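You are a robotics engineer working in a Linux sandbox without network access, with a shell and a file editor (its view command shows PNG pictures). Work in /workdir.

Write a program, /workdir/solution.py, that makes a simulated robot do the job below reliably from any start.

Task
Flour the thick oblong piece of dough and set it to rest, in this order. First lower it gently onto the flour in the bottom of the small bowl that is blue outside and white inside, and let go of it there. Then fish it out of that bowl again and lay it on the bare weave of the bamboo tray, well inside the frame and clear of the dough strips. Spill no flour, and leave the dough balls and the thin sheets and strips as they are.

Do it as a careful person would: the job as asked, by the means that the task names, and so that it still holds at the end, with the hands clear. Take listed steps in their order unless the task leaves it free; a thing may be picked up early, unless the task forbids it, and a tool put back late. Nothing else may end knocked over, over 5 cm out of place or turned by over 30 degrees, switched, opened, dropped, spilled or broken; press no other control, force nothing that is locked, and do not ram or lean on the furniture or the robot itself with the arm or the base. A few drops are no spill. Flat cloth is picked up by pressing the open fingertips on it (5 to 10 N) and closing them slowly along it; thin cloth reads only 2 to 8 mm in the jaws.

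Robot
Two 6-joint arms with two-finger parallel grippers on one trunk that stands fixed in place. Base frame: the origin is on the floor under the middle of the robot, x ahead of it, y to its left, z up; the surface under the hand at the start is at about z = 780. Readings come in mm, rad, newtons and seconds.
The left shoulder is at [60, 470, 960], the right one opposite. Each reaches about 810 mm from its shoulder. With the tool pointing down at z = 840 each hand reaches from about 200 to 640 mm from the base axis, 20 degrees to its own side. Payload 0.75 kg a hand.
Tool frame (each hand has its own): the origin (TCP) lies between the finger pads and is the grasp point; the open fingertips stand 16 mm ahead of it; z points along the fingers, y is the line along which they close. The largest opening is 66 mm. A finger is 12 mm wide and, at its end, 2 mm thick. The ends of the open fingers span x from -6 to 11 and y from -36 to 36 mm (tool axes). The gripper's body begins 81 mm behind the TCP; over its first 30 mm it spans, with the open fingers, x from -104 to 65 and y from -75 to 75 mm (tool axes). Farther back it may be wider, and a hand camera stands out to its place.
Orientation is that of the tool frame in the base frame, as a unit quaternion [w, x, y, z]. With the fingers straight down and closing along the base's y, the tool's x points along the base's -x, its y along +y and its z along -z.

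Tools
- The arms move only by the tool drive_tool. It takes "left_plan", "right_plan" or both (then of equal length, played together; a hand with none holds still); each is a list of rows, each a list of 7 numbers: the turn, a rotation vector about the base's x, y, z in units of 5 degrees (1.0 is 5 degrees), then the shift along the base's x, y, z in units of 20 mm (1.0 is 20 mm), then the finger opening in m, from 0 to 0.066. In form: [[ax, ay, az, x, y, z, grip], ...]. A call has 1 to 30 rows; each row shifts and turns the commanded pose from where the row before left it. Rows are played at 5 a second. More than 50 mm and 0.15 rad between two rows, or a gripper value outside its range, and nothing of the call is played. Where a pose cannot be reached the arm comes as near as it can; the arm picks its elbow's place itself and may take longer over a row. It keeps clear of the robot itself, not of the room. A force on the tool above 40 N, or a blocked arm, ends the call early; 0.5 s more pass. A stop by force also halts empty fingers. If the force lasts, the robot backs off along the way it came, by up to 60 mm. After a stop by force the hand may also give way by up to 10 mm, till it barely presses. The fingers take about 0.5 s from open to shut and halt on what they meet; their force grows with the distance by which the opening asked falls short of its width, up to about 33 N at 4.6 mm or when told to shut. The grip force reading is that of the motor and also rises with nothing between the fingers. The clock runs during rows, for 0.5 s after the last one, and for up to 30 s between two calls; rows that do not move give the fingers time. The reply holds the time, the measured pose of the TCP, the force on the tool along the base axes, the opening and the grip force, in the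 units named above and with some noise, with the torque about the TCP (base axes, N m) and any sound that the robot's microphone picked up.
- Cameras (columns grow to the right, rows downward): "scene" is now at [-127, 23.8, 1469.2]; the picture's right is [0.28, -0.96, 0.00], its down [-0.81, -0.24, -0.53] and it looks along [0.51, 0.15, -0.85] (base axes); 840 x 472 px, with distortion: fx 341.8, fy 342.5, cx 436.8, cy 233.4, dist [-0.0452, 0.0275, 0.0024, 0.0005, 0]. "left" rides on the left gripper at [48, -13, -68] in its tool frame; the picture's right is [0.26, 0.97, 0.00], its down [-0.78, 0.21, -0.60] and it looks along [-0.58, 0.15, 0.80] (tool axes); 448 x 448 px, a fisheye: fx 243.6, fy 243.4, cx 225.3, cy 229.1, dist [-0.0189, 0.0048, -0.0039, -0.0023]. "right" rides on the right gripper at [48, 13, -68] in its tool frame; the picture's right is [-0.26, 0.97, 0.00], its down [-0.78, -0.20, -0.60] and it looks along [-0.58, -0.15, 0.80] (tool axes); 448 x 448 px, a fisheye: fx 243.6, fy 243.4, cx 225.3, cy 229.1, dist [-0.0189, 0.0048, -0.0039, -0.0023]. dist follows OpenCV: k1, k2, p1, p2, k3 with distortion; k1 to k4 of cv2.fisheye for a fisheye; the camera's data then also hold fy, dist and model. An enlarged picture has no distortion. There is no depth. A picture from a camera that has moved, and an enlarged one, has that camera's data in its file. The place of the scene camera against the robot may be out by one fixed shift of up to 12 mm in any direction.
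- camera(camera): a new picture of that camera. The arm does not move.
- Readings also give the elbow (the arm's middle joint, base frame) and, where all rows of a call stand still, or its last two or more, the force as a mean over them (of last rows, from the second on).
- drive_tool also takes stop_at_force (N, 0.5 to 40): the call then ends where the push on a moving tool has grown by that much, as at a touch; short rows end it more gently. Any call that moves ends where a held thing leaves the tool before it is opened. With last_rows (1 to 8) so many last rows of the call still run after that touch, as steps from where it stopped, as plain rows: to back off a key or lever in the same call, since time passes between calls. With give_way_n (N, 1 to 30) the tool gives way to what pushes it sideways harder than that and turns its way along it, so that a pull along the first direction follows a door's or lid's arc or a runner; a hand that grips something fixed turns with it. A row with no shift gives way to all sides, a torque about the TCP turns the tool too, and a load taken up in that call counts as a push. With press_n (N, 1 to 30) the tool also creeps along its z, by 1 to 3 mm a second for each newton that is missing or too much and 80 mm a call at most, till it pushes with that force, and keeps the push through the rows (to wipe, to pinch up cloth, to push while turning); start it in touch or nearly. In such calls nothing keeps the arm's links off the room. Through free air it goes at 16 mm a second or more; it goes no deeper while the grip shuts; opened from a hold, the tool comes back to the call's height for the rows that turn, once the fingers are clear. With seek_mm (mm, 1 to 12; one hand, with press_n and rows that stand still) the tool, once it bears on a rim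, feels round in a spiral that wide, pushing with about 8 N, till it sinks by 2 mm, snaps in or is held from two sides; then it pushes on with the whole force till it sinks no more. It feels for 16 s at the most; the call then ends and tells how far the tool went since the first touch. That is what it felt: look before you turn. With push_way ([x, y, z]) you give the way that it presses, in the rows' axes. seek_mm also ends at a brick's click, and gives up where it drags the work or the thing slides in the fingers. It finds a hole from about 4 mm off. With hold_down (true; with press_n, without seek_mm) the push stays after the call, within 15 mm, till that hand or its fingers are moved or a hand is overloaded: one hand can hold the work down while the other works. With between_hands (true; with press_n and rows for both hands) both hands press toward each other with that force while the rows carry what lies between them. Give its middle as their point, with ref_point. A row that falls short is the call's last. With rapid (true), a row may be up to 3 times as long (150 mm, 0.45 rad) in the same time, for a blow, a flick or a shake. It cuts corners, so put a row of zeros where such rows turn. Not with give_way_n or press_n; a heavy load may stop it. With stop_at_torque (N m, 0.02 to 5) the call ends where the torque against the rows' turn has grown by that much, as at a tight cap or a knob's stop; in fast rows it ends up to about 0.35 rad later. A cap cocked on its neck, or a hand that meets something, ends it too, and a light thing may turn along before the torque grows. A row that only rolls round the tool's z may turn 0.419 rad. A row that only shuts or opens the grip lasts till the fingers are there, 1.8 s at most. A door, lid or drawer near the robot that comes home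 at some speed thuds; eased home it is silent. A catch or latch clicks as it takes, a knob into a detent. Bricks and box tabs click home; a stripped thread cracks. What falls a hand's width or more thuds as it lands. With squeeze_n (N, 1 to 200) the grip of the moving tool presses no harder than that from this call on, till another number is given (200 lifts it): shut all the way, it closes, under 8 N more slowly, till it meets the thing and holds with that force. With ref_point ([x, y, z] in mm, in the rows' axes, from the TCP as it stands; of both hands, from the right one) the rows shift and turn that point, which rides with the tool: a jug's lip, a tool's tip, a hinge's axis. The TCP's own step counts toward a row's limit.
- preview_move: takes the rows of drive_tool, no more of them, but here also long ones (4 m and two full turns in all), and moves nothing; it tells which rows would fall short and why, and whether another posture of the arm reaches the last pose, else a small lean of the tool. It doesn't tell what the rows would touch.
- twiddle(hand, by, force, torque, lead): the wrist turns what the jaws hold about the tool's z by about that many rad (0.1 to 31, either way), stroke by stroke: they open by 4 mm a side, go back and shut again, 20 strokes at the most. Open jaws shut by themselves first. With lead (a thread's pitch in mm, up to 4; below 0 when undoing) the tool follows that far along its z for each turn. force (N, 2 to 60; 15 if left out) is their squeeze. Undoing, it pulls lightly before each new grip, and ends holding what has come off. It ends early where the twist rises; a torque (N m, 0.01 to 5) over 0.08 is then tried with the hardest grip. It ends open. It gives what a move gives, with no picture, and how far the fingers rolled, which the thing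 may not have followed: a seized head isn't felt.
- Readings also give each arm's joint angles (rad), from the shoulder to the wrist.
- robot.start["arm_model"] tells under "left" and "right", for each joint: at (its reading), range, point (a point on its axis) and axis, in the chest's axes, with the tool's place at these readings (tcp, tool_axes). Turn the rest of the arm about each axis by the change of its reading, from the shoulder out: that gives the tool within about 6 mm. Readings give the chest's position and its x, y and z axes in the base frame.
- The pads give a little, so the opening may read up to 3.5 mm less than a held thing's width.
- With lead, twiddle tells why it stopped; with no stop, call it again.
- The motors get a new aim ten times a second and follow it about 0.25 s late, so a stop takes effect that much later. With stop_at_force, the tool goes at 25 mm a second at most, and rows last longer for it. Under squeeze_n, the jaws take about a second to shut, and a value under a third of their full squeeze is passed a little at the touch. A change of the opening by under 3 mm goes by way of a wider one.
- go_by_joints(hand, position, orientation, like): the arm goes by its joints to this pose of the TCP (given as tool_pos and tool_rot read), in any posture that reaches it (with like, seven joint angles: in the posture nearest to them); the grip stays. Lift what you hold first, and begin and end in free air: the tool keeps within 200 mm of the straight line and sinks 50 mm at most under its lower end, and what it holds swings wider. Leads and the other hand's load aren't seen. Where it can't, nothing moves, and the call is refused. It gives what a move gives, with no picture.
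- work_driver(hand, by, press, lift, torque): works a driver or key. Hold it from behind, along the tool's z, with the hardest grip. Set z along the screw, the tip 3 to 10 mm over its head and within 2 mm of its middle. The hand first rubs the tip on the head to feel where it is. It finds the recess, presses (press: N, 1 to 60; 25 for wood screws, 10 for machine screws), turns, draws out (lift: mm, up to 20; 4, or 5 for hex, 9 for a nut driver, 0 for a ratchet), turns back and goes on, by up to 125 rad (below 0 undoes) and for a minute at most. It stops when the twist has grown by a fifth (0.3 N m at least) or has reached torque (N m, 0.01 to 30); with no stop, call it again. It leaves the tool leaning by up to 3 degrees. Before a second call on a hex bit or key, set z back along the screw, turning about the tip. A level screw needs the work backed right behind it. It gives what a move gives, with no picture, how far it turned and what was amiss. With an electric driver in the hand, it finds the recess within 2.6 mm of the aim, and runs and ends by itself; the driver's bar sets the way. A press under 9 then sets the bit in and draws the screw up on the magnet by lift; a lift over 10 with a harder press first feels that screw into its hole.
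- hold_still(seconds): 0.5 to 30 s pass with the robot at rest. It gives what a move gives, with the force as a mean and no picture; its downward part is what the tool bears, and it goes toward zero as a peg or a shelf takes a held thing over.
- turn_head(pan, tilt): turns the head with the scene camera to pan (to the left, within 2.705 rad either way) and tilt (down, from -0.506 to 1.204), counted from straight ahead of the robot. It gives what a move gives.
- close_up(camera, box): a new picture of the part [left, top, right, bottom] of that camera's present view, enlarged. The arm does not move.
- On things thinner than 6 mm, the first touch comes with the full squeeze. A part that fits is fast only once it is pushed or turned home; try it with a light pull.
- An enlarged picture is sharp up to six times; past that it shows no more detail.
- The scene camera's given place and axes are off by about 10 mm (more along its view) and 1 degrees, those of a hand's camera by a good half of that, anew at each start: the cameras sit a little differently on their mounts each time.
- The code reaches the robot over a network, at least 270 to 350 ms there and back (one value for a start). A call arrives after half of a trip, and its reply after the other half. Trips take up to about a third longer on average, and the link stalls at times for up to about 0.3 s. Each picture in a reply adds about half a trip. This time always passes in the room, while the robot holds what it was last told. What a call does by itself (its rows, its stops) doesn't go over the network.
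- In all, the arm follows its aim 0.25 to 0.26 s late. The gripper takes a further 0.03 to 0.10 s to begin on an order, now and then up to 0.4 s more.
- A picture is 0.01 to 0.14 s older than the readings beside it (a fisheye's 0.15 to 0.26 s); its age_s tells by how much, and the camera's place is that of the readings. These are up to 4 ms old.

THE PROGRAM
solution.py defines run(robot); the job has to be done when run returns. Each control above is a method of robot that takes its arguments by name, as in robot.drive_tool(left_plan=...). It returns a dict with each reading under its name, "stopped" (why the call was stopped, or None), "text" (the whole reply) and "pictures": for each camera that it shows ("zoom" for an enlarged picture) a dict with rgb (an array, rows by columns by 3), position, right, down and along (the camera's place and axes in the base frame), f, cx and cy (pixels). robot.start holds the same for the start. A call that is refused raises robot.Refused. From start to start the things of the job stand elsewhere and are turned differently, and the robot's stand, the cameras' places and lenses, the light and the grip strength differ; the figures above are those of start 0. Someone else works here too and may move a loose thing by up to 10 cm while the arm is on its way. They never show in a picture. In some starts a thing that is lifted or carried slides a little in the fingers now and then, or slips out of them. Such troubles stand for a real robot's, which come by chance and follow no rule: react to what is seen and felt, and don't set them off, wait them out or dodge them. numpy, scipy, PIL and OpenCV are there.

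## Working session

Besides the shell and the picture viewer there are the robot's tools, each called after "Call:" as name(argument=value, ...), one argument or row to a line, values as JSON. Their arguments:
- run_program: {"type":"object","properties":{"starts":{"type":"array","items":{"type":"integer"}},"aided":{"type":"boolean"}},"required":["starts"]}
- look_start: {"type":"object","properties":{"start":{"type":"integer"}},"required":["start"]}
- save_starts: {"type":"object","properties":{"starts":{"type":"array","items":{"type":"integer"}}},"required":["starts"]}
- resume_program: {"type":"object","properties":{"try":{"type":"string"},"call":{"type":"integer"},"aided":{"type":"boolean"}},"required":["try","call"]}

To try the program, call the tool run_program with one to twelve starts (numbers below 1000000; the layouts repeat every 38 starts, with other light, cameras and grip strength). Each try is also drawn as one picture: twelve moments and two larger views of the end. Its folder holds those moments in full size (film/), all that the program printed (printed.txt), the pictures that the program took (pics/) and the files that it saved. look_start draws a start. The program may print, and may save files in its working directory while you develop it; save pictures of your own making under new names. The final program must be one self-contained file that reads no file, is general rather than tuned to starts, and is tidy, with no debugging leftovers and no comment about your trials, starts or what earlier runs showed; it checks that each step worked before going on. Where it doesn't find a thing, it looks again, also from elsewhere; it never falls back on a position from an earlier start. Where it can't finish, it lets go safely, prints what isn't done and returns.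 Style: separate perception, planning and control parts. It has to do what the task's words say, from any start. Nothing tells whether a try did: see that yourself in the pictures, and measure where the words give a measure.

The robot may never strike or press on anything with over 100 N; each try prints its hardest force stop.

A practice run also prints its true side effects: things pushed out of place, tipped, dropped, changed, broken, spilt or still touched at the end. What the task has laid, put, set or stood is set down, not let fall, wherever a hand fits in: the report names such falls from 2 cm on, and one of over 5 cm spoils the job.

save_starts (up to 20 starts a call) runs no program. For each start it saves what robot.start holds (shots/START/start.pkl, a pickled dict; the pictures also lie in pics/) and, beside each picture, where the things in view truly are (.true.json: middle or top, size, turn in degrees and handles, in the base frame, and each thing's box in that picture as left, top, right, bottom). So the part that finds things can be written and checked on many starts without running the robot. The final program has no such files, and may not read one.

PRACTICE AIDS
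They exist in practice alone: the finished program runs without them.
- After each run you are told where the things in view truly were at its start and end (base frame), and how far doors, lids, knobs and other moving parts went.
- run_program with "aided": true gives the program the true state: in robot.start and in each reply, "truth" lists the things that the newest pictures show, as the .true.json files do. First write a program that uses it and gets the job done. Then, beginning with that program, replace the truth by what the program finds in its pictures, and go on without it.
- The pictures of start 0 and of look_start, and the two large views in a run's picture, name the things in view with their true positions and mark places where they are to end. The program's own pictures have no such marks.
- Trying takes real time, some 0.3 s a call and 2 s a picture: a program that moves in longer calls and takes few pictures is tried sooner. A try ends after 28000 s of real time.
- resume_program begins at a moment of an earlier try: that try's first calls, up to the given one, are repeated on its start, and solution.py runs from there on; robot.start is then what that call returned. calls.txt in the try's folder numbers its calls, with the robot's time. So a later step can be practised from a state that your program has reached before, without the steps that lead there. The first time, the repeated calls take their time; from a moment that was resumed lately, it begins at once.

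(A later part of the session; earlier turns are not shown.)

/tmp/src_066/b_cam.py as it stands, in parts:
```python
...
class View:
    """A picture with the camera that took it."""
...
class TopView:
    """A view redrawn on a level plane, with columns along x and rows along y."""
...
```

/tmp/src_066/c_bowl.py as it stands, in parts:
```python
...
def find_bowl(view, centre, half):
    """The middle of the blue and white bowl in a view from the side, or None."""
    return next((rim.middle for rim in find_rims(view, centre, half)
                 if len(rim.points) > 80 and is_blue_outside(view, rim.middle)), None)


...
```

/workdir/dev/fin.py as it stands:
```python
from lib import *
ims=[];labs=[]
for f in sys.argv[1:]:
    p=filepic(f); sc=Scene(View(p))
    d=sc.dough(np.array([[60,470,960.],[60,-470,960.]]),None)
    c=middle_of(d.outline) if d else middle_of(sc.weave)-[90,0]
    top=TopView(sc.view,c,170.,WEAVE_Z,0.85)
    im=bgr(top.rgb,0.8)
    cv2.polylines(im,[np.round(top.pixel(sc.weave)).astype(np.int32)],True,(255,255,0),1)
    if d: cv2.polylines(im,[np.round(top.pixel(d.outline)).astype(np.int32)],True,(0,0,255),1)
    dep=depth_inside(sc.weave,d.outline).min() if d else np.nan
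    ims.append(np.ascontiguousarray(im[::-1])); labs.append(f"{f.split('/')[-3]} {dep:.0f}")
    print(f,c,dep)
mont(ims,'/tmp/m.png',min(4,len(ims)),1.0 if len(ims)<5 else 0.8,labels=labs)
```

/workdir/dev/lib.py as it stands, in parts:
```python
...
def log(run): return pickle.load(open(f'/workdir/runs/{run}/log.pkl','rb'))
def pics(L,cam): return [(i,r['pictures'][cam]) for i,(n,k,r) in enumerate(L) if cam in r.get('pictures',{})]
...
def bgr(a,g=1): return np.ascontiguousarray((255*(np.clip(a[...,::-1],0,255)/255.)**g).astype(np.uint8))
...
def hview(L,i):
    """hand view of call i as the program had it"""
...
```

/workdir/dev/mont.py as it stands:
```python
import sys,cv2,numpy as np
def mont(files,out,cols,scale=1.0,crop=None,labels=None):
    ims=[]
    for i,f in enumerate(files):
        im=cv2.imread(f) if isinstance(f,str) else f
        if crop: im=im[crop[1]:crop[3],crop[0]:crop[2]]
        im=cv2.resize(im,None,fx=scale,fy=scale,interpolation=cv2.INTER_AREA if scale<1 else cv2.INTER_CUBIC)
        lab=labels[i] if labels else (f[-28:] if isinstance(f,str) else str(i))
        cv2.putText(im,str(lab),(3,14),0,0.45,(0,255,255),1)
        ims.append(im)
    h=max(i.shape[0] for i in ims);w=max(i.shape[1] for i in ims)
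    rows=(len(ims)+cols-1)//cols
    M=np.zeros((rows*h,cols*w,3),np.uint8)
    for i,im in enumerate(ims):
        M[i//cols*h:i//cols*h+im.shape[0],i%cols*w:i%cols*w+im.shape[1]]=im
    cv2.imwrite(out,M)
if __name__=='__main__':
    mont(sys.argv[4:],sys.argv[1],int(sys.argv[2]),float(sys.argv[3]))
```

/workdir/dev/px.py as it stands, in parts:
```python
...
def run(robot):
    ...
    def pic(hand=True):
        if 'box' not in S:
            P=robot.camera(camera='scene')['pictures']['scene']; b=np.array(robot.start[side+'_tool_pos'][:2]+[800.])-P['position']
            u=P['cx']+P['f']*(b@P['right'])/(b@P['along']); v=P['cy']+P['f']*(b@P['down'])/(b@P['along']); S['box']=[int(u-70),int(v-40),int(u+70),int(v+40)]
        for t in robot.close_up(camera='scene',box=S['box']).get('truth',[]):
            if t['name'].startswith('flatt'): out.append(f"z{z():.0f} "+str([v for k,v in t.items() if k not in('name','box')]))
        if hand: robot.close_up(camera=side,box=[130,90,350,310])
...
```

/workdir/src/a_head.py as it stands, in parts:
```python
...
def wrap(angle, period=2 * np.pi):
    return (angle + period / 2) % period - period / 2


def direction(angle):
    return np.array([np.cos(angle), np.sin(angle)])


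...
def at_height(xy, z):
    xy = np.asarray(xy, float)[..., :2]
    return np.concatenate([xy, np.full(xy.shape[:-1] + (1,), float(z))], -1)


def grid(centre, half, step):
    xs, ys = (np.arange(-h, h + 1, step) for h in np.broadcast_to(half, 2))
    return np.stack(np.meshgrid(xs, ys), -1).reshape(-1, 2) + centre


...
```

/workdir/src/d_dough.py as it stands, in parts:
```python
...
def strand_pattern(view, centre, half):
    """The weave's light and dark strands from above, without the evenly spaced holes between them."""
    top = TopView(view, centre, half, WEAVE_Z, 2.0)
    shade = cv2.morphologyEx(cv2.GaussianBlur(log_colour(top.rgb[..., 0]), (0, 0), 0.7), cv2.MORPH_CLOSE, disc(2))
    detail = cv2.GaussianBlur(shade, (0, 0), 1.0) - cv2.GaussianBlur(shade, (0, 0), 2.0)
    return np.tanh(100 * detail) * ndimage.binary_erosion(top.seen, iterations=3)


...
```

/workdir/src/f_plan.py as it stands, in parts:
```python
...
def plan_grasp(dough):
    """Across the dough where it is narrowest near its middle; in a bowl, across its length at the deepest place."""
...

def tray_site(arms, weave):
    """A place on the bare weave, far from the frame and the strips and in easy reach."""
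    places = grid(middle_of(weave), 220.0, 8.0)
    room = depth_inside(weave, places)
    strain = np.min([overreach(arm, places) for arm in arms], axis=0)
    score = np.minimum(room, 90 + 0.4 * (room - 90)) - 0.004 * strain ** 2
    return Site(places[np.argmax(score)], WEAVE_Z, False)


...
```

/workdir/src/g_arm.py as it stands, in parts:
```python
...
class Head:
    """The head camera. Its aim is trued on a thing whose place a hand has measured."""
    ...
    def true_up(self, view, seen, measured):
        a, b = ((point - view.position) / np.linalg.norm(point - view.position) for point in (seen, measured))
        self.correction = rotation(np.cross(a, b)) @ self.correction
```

View /tmp/m.png

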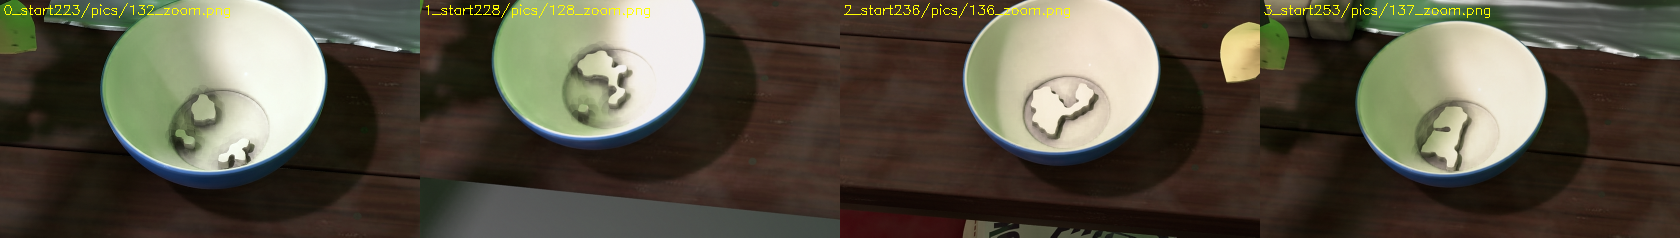

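```bash
cd /workdir/dev; cat > cr.py <<'E'
from lib import *
import re
np.set_printoptions(precision=1)
for a in sys.argv[1:]:
  for d in sorted(glob.glob(f'/workdir/runs/{a}_*')):
    ls=open(d+'/printed.txt').read().split('\n')
    k=[i for i,l in enumerate(ls) if 'let_go [38' in l]
    if not k: continue
    k=k[0]; call=int(re.match(r'\[(\d+)',ls[k])[1])
    tips=np.array(re.search(r'\] \[([^]]*)\]',ls[k])[1].split(),float)
    bowl=np.array(re.search(r'\[([^]]*)\]',[l for l in ls[:k] if 'see_bowl' in l][-1])[1].split(),float)
    mv=[l for l in ls[:k] if ' hd ' in l][-1]; hd=np.radians(float(re.search(r'hd (\S+)',mv)[1])); s1=mv.split()[2]
    g=[i for i,l in enumerate(ls) if i>k and ' grip' in l][0]; gc=int(re.match(r'\[(\d+)',ls[g])[1])
    mv2=[l for l in ls[:g] if ' hd ' in l][-1]; s2=mv2.split()[2]; hd2=np.radians(float(re.search(r'hd (\S+)',mv2)[1]))
    gt=np.array(re.search(r'\] \[([^]]*)\]',ls[g])[1].split(),float)
    i,t,_,o=[x for x in pickle.load(open(d+'/tops.pkl','rb')) if isinstance(x[2],str) and x[0]<gc and x[3] is not None][-1]
    b=t['corner']+74; out=[]
    for G in (plan_grasp(Dough(o,b)),plan_grasp(Dough(o,None)),Grasp(gt[:2],hd2,0)):
        e=G.place-b-(tips[:2]-bowl); out.append(np.array([e@direction(hd),e@direction(hd+np.pi/2),np.degrees(wrap(G.yaw-hd,np.pi))]))
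    print(d[-12:],s1,s2,'moments',out[0],'narrow',out[1],'done',out[2],'z %.0f %.0f'%(tips[2],gt[2]))
E
python cr.py 064 075; python fin.py $(for d in ../runs/075_*; do ls $d/pics/*_zoom.png | tail -1; done | grep -v 254)
```

```text
064_start104 r l moments [-1.1 -3.2  0. ] narrow [-3.9  1.1 -4. ] done [-1.1 -5.1  0. ] z 802 800
064_start105 r l moments [-3.1 -6.9 -0.4] narrow [-9.2 -1.3 -6. ] done [-2.8 -9.5 -1. ] z 798 804
064_start106 r l moments [-0.  -3.5 -2.7] narrow [-6.1 -1.3 -6. ] done [-0.5 -4.7 -3. ] z 800 808
064_start107 r l moments [-1.9 -4.8  2.3] narrow [-8.2  1.3 -1. ] done [-1. -4.  2.] z 799 810
064_start108 r l moments [-1.7 -6.4 -0.6] narrow [-5.7 -1.5 -1. ] done [-1.6 -4.2 -1. ] z 802 813
064_start110 r l moments [-1.5 -7.6 -0.3] narrow [-7.1 -1.6 -6. ] done [ -1.1 -11.    0. ] z 797 806
064_start111 r l moments [-0.7 -5.7  0.7] narrow [-4.3 -0.9 -5. ] done [-0.6 -5.8  1. ] z 801 809
064_start112 r l moments [ 0.6 -6.6  3.9] narrow [-4.3 -0.2 -6. ] done [ 2.6 -5.5  3. ] z 803 809
064_start114 l l moments [-2.3  3.7  3.6] narrow [-0.8  2.4  5. ] done [-3.   2.4  4. ] z 803 811
064_start117 r l moments [ 1.7 -1.5  2.5] narrow [-5.2  0.  -1. ] done [ 2.8 -0.8  3. ] z 799 811
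064_start129 r l moments [-2.3  2.7  3.5] narrow [ 0.7  0.6 -4. ] done [0.  1.5 3. ] z 800 806
064_start133 r r moments [-1.4 -4.3  0.1] narrow [-1.5 -4.3  5. ] done [-1.4 -3.2  0. ] z 800 810
075_start218 r l moments [-0.1 -5.3 -1.6] narrow [-6.1 -3.1  4. ] done [-2.6 -4.9 -1. ] z 800 796
075_start223 l l moments [-3.   3.4  3.2] narrow [ 2.2  0.3 -2. ] done [1.3 1.4 3. ] z 802 798
075_start228 l l moments [-1.7  3.2  2.6] narrow [0.7 0.9 0. ] done [1.7 4.1 3. ] z 803 800
075_start234 l l moments [-2.4  4.5  6.9] narrow [ 1.8 -1.1  2. ] done [1.9 5.3 7. ] z 801 800
075_start236 r l moments [-0.9 -7.2  0.4] narrow [-6.6  0.4  1. ] done [-3.7 -8.7  1. ] z 802 799
075_start242 r r moments [-0.4 -5.1 -2.7] narrow [-1.6 -5.7  4. ] done [ 0.8 -7.7 -3. ] z 802 800
075_start247 r r moments [-2.4  0.  -4.1] narrow [ 1.3  1.5 -1. ] done [ 0.5 -0.6 -4. ] z 801 798
075_start252 l l moments [-3.1  3.5  1.5] narrow [1.3 0.7 1. ] done [-0.7  2.1  2. ] z 800 800
075_start253 l l moments [-0.2  4.8  3. ] narrow [ 1.9  0.4 -6. ] done [2.  4.9 3. ] z 801 799
075_start261 l l moments [-3.5  4.4  4.5] narrow [ 0.5  1.5 -2. ] done [-0.9  5.1  5. ] z 802 799
075_start265 l l moments [-2.6 -0.1  3.3] narrow [-2.1 -1.2  1. ] done [-0.5  0.2  4. ] z 800 799
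../runs/075_start218/pics/132_zoom.png [635.12 407.5 ] 26.0
../runs/075_start223/pics/159_zoom.png [676.91 456.52] 76.02631123499285
../runs/075_start228/pics/159_zoom.png [714.85 541.8 ] 76.94153624668537
../runs/075_start234/pics/159_zoom.png [639.15 460.56] 78.81624198095213
../runs/075_start236/pics/168_zoom.png [709.63 464.39] 77.37009893431855
../runs/075_start242/pics/160_zoom.png [663.26 422.01] 78.89233169326408
../runs/075_start247/pics/174_zoom.png [681.48 426.4 ] 60.0
../runs/075_start252/pics/164_zoom.png [663.48 449.96] 74.43117626371358
../runs/075_start253/pics/165_zoom.png [621.55 527.15] 79.64923100695951
../runs/075_start261/pics/159_zoom.png [673.89 444.61] 79.32212806020776
../runs/075_start265/pics/162_zoom.png [691.42 479.39] 58.0
```

View /tmp/m.png

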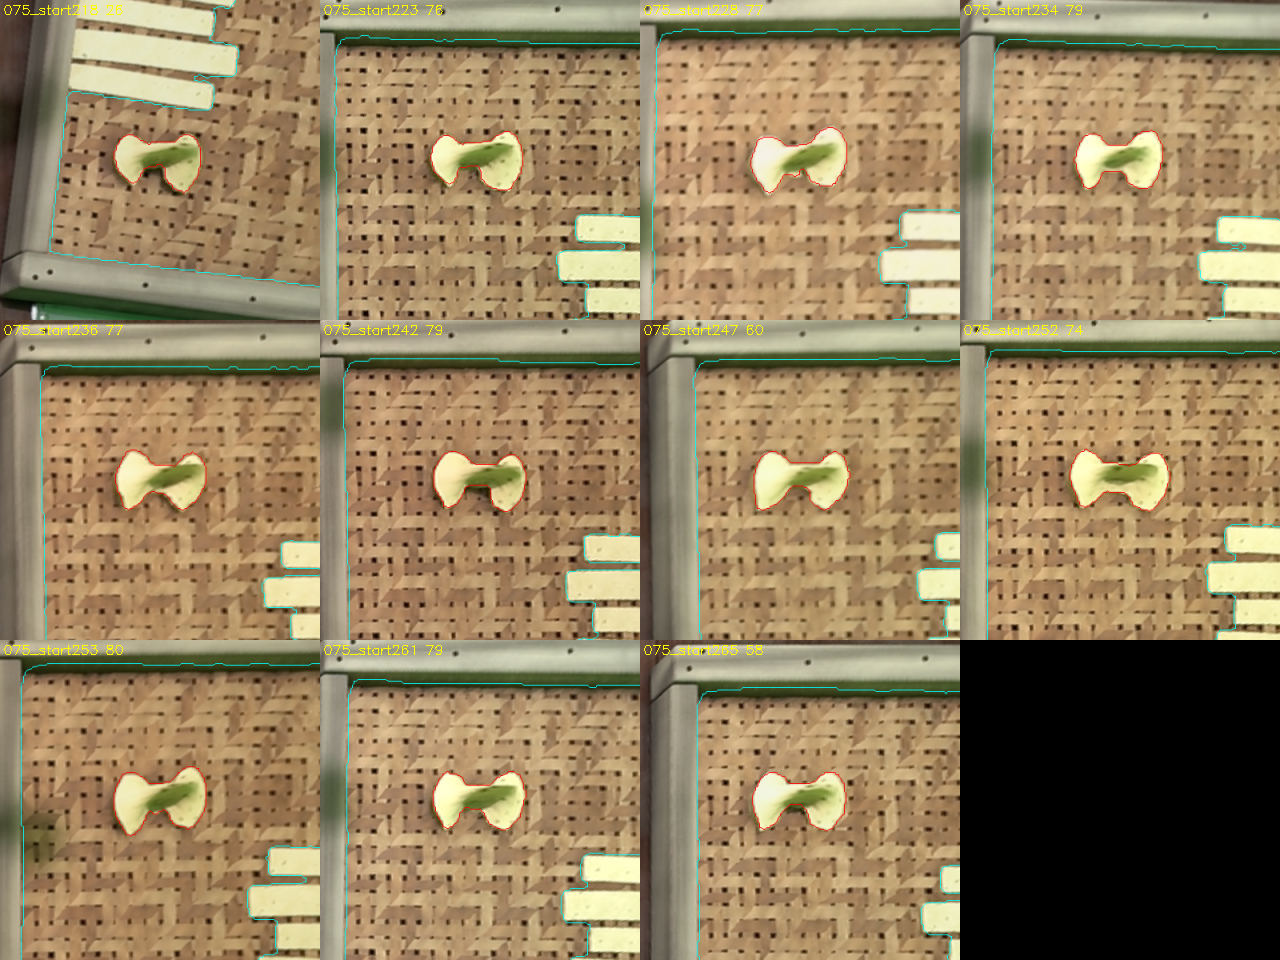

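Call:
resume_program(
  try="075_start242",
  call=50,
  aided=true,
)

```text
start 242: the program ran to its end; ended at 114 s after 15 calls; force stops 0; side effects: dough piece is still touched; picture: runs/094_start242/film.png
truly, at the start (base frame, mm): flattened dough piece middle [427.0, -265.0, 784.0]; cereal bowl middle [361.0, -108.0, 814.0], turned 54.0 degrees; bamboo tray middle [730.0, 373.0, 796.0], turned -90.0 degrees; dough lump middle [616.0, 24.0, 827.0]; floury dough bowl middle [608.0, 8.0, 827.0], turned -90.0 degrees; purple spatula middle [522.0, -346.0, 784.0], turned -151.0 degrees
truly, at the end (base frame, mm): flattened dough piece middle [357.0, -278.0, 877.0]; cereal bowl middle [361.0, -108.0, 814.0], turned 54.0 degrees; bamboo tray middle [730.0, 373.0, 796.0], turned -90.0 degrees; purple spatula middle [522.0, -346.0, 784.0], turned -151.0 degrees; pasta machine crank middle [503.0, -545.0, 871.0], turned to -0.0 degrees (shut 0.0, open 360.0); dough sheet middle [676.0, -335.0, 782.0]; floury dough bowl middle [608.0, 8.0, 827.0], turned -90.0 degrees; plain roller middle [566.0, -598.0, 880.0], turned to -0.0 degrees (shut 0.0, open 360.0); dough lump middle [616.0, 24.0, 827.0]; dough sheet middle [740.0, -335.0, 782.0]; thickness dial middle [668.0, -586.0, 880.0], turned to 45.0 degrees (shut 0.0, open 270.0); right wide noodle roller middle [562.0, -666.0, 887.0], turned to 0.0 degrees (shut 0.0, open 360.0)
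truly, parts that move: pasta machine crank turns from 0 (shut) to 360 (open) degrees: -0 at the start, -0 to -0 on the way, -0 at the end; plain roller turns from 0 (shut) to 360 (open) degrees: -0 at the start, -0 to -0 on the way, -0 at the end; right wide noodle roller turns from 0 (shut) to 360 (open) degrees: 0 at the start, 0 to 0 on the way, 0 at the end; right fine noodle roller turns from 0 (shut) to 360 (open) degrees: 0 at the start, 0 to 0 on the way, 0 at the end; thickness dial turns from 0 (shut) to 270 (open) degrees: 45 at the start, 45 to 45 on the way, 45 at the end
z802 38.1/0.0 | z802 [[358.0, -106.0, 804.0], [[391.0, -130.0, 795.0], [367.0, -67.0, 801.0], [325.0, -84.0, 799.0], [345.0, -145.0, 798.0]], 824.0] | z802 17.2/0.1 | z802 13.8/0.1 | z802 9.8/0.9 | z802 6.2/1.4 | z802 6.3/1.3 | z802 [[357.0, -106.0, 804.0], [[390.0, -128.0, 794.0], [367.0, -67.0, 801.0], [325.0, -83.0, 802.0], [347.0, -146.0, 796.0]], 828.0] | z826 6.3/1.2 | z864 6.3/1.1 | z877 6.3/2.0 | z877 6.3/1.4
```

Call:
resume_program(
  try="075_start218",
  call=53,
  aided=true,
)

```text
start 218: the program ran to its end; ended at 126 s after 15 calls; force stops 0; side effects: dough piece is still touched; picture: runs/095_start218/film.png
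truly, at the start (base frame, mm): flattened dough piece middle [477.0, -215.0, 784.0]; cereal bowl middle [356.0, -31.0, 814.0], turned -36.0 degrees; bamboo tray middle [738.0, 454.0, 796.0], turned 83.0 degrees; floury dough bowl middle [658.0, 58.0, 827.0], turned -90.0 degrees; purple spatula middle [572.0, -296.0, 784.0], turned -151.0 degrees; dough lump middle [666.0, 74.0, 827.0]
truly, at the end (base frame, mm): flattened dough piece middle [352.0, -203.0, 878.0]; cereal bowl middle [356.0, -31.0, 814.0], turned -36.0 degrees; bamboo tray middle [738.0, 454.0, 796.0], turned 83.0 degrees; purple spatula middle [572.0, -296.0, 784.0], turned -151.0 degrees; pasta machine crank middle [553.0, -495.0, 871.0], turned to -0.0 degrees (shut 0.0, open 360.0); dough sheet middle [726.0, -285.0, 782.0]; floury dough bowl middle [658.0, 58.0, 827.0], turned -90.0 degrees; rested dough strip middle [615.0, 573.0, 791.0], its own corners [[687.0, 550.0, 790.0], [690.0, 576.0, 790.0], [543.0, 596.0, 790.0], [540.0, 570.0, 790.0]], 100% lying open; rested dough strip middle [609.0, 497.0, 791.0], its own corners [[685.0, 472.0, 790.0], [689.0, 498.0, 791.0], [533.0, 522.0, 791.0], [529.0, 496.0, 791.0]], 100% lying open; rested dough strip middle [625.0, 534.0, 791.0], its own corners [[711.0, 508.0, 790.0], [714.0, 538.0, 791.0], [539.0, 558.0, 791.0], [536.0, 528.0, 791.0]], 100% lying open; dough lump middle [666.0, 74.0, 827.0]; rested dough strip middle [631.0, 610.0, 791.0], its own corners [[710.0, 581.0, 791.0], [715.0, 610.0, 791.0], [551.0, 637.0, 790.0], [547.0, 609.0, 791.0]], 100% lying open; plain roller middle [616.0, -548.0, 880.0], turned to -0.0 degrees (shut 0.0, open 360.0)
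truly, parts that move: pasta machine crank turns from 0 (shut) to 360 (open) degrees: -0 at the start, -0 to -0 on the way, -0 at the end; left wide noodle roller turns from 0 (shut) to 360 (open) degrees: 0 at the start, 0 to 0 on the way, 0 at the end; plain roller turns from 0 (shut) to 360 (open) degrees: -0 at the start, -0 to -0 on the way, -0 at the end
z799 38.7/0.1 | z799 [[353.0, -35.0, 804.0], [[384.0, -63.0, 801.0], [359.0, 8.0, 800.0], [332.0, 2.0, 800.0], [335.0, -73.0, 802.0]], 823.0] | z798 17.2/0.4 | z798 13.6/0.0 | z798 9.3/0.8 | z798 3.3/15.8 | z798 6.0/0.2 | z798 [[352.0, -36.0, 804.0], [[376.0, -70.0, 802.0], [359.0, 7.0, 799.0], [331.0, 2.0, 800.0], [334.0, -75.0, 804.0]], 827.0] | z820 6.0/1.0 | z860 6.0/0.6 | z875 6.0/1.5 | z876 6.0/1.1
```

```bash
cd /workdir; grep find_spot runs/075*/printed.txt | cut -c6-; grep -v '^$' runs/075_start218/printed.txt | grep -v "pic \[" | cut -c1-150 | tail -22 | head -14; grep fit_hand runs/075_start218/printed.txt | sed -n '3p;6p'
```

```text
075_start218/printed.txt:    find_spot None
075_start218/printed.txt:    find_spot None
075_start218/printed.txt:    find_spot None
075_start223/printed.txt:    find_spot [4. 8.]
075_start228/printed.txt:    find_spot [18. 24.]
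075_start234/printed.txt:    find_spot [ 6. 12.]
075_start236/printed.txt:    find_spot [14.  0.]
075_start242/printed.txt:    find_spot [10.  0.]
075_start247/printed.txt:    find_spot None
075_start247/printed.txt:    find_spot None
075_start247/printed.txt:    find_spot None
075_start252/printed.txt:    find_spot [ -8. -18.]
075_start253/printed.txt:    find_spot [-8. -2.]
075_start261/printed.txt:    find_spot [ 0. 10.]
075_start265/printed.txt:    find_spot [-4. 10.]
[86] t164 sink [3.8] [356.6 -27.3 804. ] F [ 2. -5.  6.] gap 49.1 0.1
[87] t165 sink [1.] [356.6 -27.1 803.6] F [ 1. -3.  5.] gap 49.1 0.0
[92] t178 grip_by_steps [] [355.9 -25.4 796.4] F [-3.  4.  2.] gap 5.9 1.1
[93] t181 l [352.4 -22.  840.1] err [-3.5  3.4 -4.9] rot [0.4 0.7 0.1] hd 99 lean 3 F [  5. -10.  -6.] gap 5.9 1.1
[94] t182 l [355.2 -26.2 878.7] err [ 2.8 -4.2  4.7] rot [-2.4 -1.3  0.1] hd 99 lean 5 F [-0.  0. -8.] gap 5.9 1.2
    yaw_for 175
    detour [424.  335.9]
[95] t186 l [425.  330.2 890.2] err [ 1.1 -5.7 16.2] rot [ 1.7 -2.5 -0.1] hd 160 lean 3 F [15. -7. -2.] gap 5.9 1.3
[96] t189 l [626.7 420.8 865.8] err [-0.6  2.6 -8.2] rot [-0.5 -2.5  0.1] hd 175 lean 3 F [-27.   2.  -2.] gap 5.9 1.2
    lies_as_before True
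[98] t192 l [624.2 418.1 811.7] err [-3.1  0.  -1.3] rot [ 0.2 -0.6 -0.1] hd 175 lean 1 F [5. 0. 5.] gap 5.9 1.2
[99] t193 sink [4.] [624.5 418.3 806.9] F [ 6. -0.  4.] gap 5.9 1.5
[100] t194 sink [4.] [624.7 417.8 803.4] F [6. 0. 4.] gap 5.9 1.0
[101] t195 sink [4.] [625.1 417.9 799.5] F [ 5. -0.  4.] gap 5.9 1.4
    fit_hand_error [ 4.7 -2.5 -5.2] 2.3 bowl [365.1 -36.7] misfit 0.86 mount [-2.1 -2.2 -4.5 -0.4 -0.1 -0.2]
    fit_hand_error [-0.8 -3.6 -2. ] -1.7 bowl [363.9 -24.2] misfit 0.46 mount [-1.4  3.6 -0.2 -0.7 -0.4  0.1]
```

```bash
cd /workdir/dev; cat > fs.py <<'E'
from lib import *
import re
np.set_printoptions(precision=2)
def cases(runs):
  for a in runs:
    for d in sorted(glob.glob(f'/workdir/runs/{a}_*')):
        ls=open(d+'/printed.txt').read().split('\n'); r=d.split('/')[-1]
        ks=[i for i,l in enumerate(ls) if 'find_spot' in l]
        if not ks: continue
        L=log(r)
        for k in ks:
            call=int(re.match(r'\[(\d+)',ls[k-1])[1])
            hp=[p for i,p in pics(L,'zoom') if i<call and p['position'][2]>1300][-1]
            goal=np.array(re.search(r'\[([^]]*)\]',[l for l in ls[:k] if 'tray_site' in l][-1])[1].replace(',',' ').split(),float)
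            b=np.array(re.search(r'\[([^]]*)\]',[l for l in ls[:k] if 'see_bowl' in l or 'fit_hand' in l][-1].split('bowl')[-1])[1].split(),float)
            h=Head(None); v=h.view(hp); h.true_up(v,at_height(find_bowl(v,TABLE_FRONT,(300.,500.)),RIM_Z),at_height(b,RIM_Z))
            yield r,hview(L,call),h.view(hp),goal
if __name__=='__main__':
    C=list(cases(sys.argv[1:])); pickle.dump([(r,v.__dict__,o.__dict__,g) for r,v,o,g in C],open('/tmp/fs.pkl','wb'))
    ims=[];lab=[]
    for r,view,other,place in C:
        spot, around = strand_pattern(other, place, 160.0), strand_pattern(view, place, 230.0)
        D=np.arange(-9.0, 9.1, 1.5)
        M=np.array([cv2.matchTemplate(around, ndimage.rotate(spot, d, reshape=False, order=1), cv2.TM_CCORR).ravel() for d in D]); match=M.max(0)
        places = grid(place, 70.0, 2.0); best = places[match.argmax()]
        print(r,view.position[2].round(),best-place,D[M.max(1).argmax()],round(match.max()),(match.max()/match[np.linalg.norm(places - best, axis=1) > 12].max()).round(2))
        if r[-3:] in('218','247') and r not in lab:
            for v in(other,view): ims.append(bgr(TopView(v,place,200.,WEAVE_Z,1.).rgb)); lab.append(r)
    if ims: mont(ims,'/tmp/m.png',4,labels=lab)
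E
python fs.py 075
```

```text
075_start218 990.0 [-12. -20.] 0.0 3301 1.13
075_start218 990.0 [-12. -20.] 0.0 3244 1.15
075_start218 1047.0 [-12. -20.] 0.0 4506 1.17
075_start223 979.0 [4. 8.] 0.0 6743 1.59
075_start228 993.0 [18. 26.] 0.0 3744 1.43
075_start234 992.0 [ 6. 12.] 0.0 5356 1.71
075_start236 966.0 [14.  0.] 0.0 7508 1.64
075_start242 970.0 [10.  0.] 0.0 7109 1.59
075_start247 980.0 [30. 24.] -1.5 2105 1.01
075_start247 980.0 [26. 22.] 4.5 2425 1.13
075_start247 1032.0 [22. 18.] 1.5 3905 1.19
075_start252 979.0 [ -8. -18.] 0.0 4915 1.4
075_start253 997.0 [-8. -2.] 1.5 5390 1.47
075_start261 983.0 [ 0. 10.] 0.0 6144 1.4
075_start265 968.0 [-4. 10.] 0.0 7311 1.69
```

View /tmp/m.png

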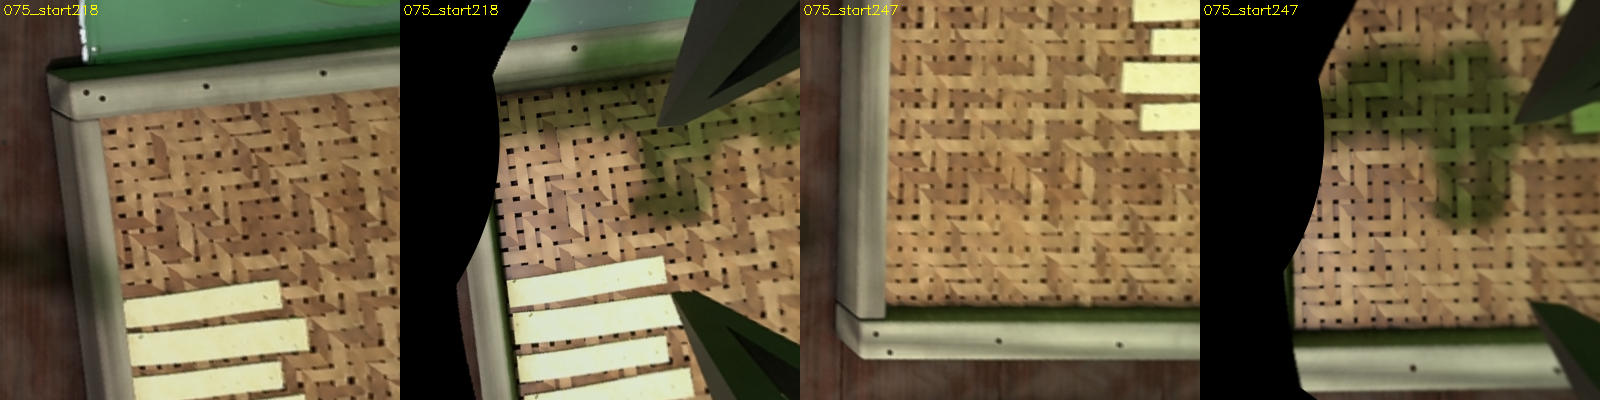

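```bash
cd /workdir/dev; cat > fs2.py <<'E'
from lib import *
def mk(d): v=View.__new__(View); v.__dict__=d; return v
C=[(r,mk(v),mk(o),g) for r,v,o,g in pickle.load(open('/tmp/fs.pkl','rb'))]
def go(spot,around,S,D):
    n=len(spot); c=((n-1)/2,)*2; K=[(d,s) for d in D for s in S]
    M=np.array([cv2.matchTemplate(around, cv2.warpAffine(spot,cv2.getRotationMatrix2D(c,d,s),(n,n)), cv2.TM_CCORR).ravel() for d,s in K]); match=M.max(0)
    places = grid(np.zeros(2), 70.0, 2.0); best = places[match.argmax()]
    return f'{best[0]:4.0f}{best[1]:4.0f} {K[M.max(1).argmax()][0]:4.1f} {K[M.max(1).argmax()][1]:.2f} r{match.max()/match[np.linalg.norm(places - best, axis=1) > 12].max():.2f}'
for r,view,other,place in C:
    out=[]
    for h in (160,110):
        spot, around = strand_pattern(other, place, h), strand_pattern(view, place, h+70)
        S,D=np.arange(.92,1.081,.02),np.arange(-6,6.1,1.5)
        out+= [go(spot,around,S,D),'neg '+go(spot[::-1].copy(),around,S,D)[-5:]]
    print(r[-3:],*out,sep=' | ')
E
python fs2.py
```

```text
218 |  -12 -18  1.5 0.96 r1.90 | neg r1.03 |  -10 -18  1.5 0.96 r2.14 | neg r1.05
218 |  -12 -18  1.5 0.96 r1.91 | neg r1.01 |  -12 -18  1.5 0.96 r2.14 | neg r1.03
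218 |  -12 -18  1.5 0.96 r1.58 | neg r1.07 |  -10 -18  0.0 0.96 r2.02 | neg r1.00
223 |    4   6  0.0 1.02 r1.46 | neg r1.18 |    4   6  0.0 1.02 r1.97 | neg r1.07
228 |   16  24  0.0 1.04 r1.63 | neg r1.04 |   16  22  0.0 1.06 r1.93 | neg r1.03
234 |    4  12  0.0 1.04 r1.47 | neg r1.04 |    4  12  0.0 1.04 r1.83 | neg r1.11
236 |   14   0  0.0 1.00 r1.62 | neg r1.10 |   14   0  0.0 1.00 r1.82 | neg r1.03
242 |   10   0  0.0 1.02 r1.46 | neg r1.09 |   10   0  0.0 1.00 r1.74 | neg r1.26
247 |   24  14  1.5 1.08 r1.83 | neg r1.29 |   26  14  1.5 1.08 r2.04 | neg r1.09
247 |   20  14  1.5 1.08 r1.83 | neg r1.17 |   22  14  1.5 1.06 r2.01 | neg r1.05
247 |   20  14  1.5 1.06 r1.84 | neg r1.01 |   22  14  1.5 1.06 r1.95 | neg r1.12
252 |   -8 -18  0.0 0.98 r1.37 | neg r1.04 |   -8 -16  0.0 0.98 r1.52 | neg r1.02
253 |   -8   0  1.5 0.96 r1.50 | neg r1.04 |   -8   0  1.5 0.96 r2.03 | neg r1.11
261 |   -2   8  0.0 1.02 r1.33 | neg r1.08 |   -2   8 -1.5 1.02 r1.71 | neg r1.00
265 |   -4  10  0.0 1.02 r1.45 | neg r1.07 |   -4  10  0.0 1.00 r1.68 | neg r1.02
```

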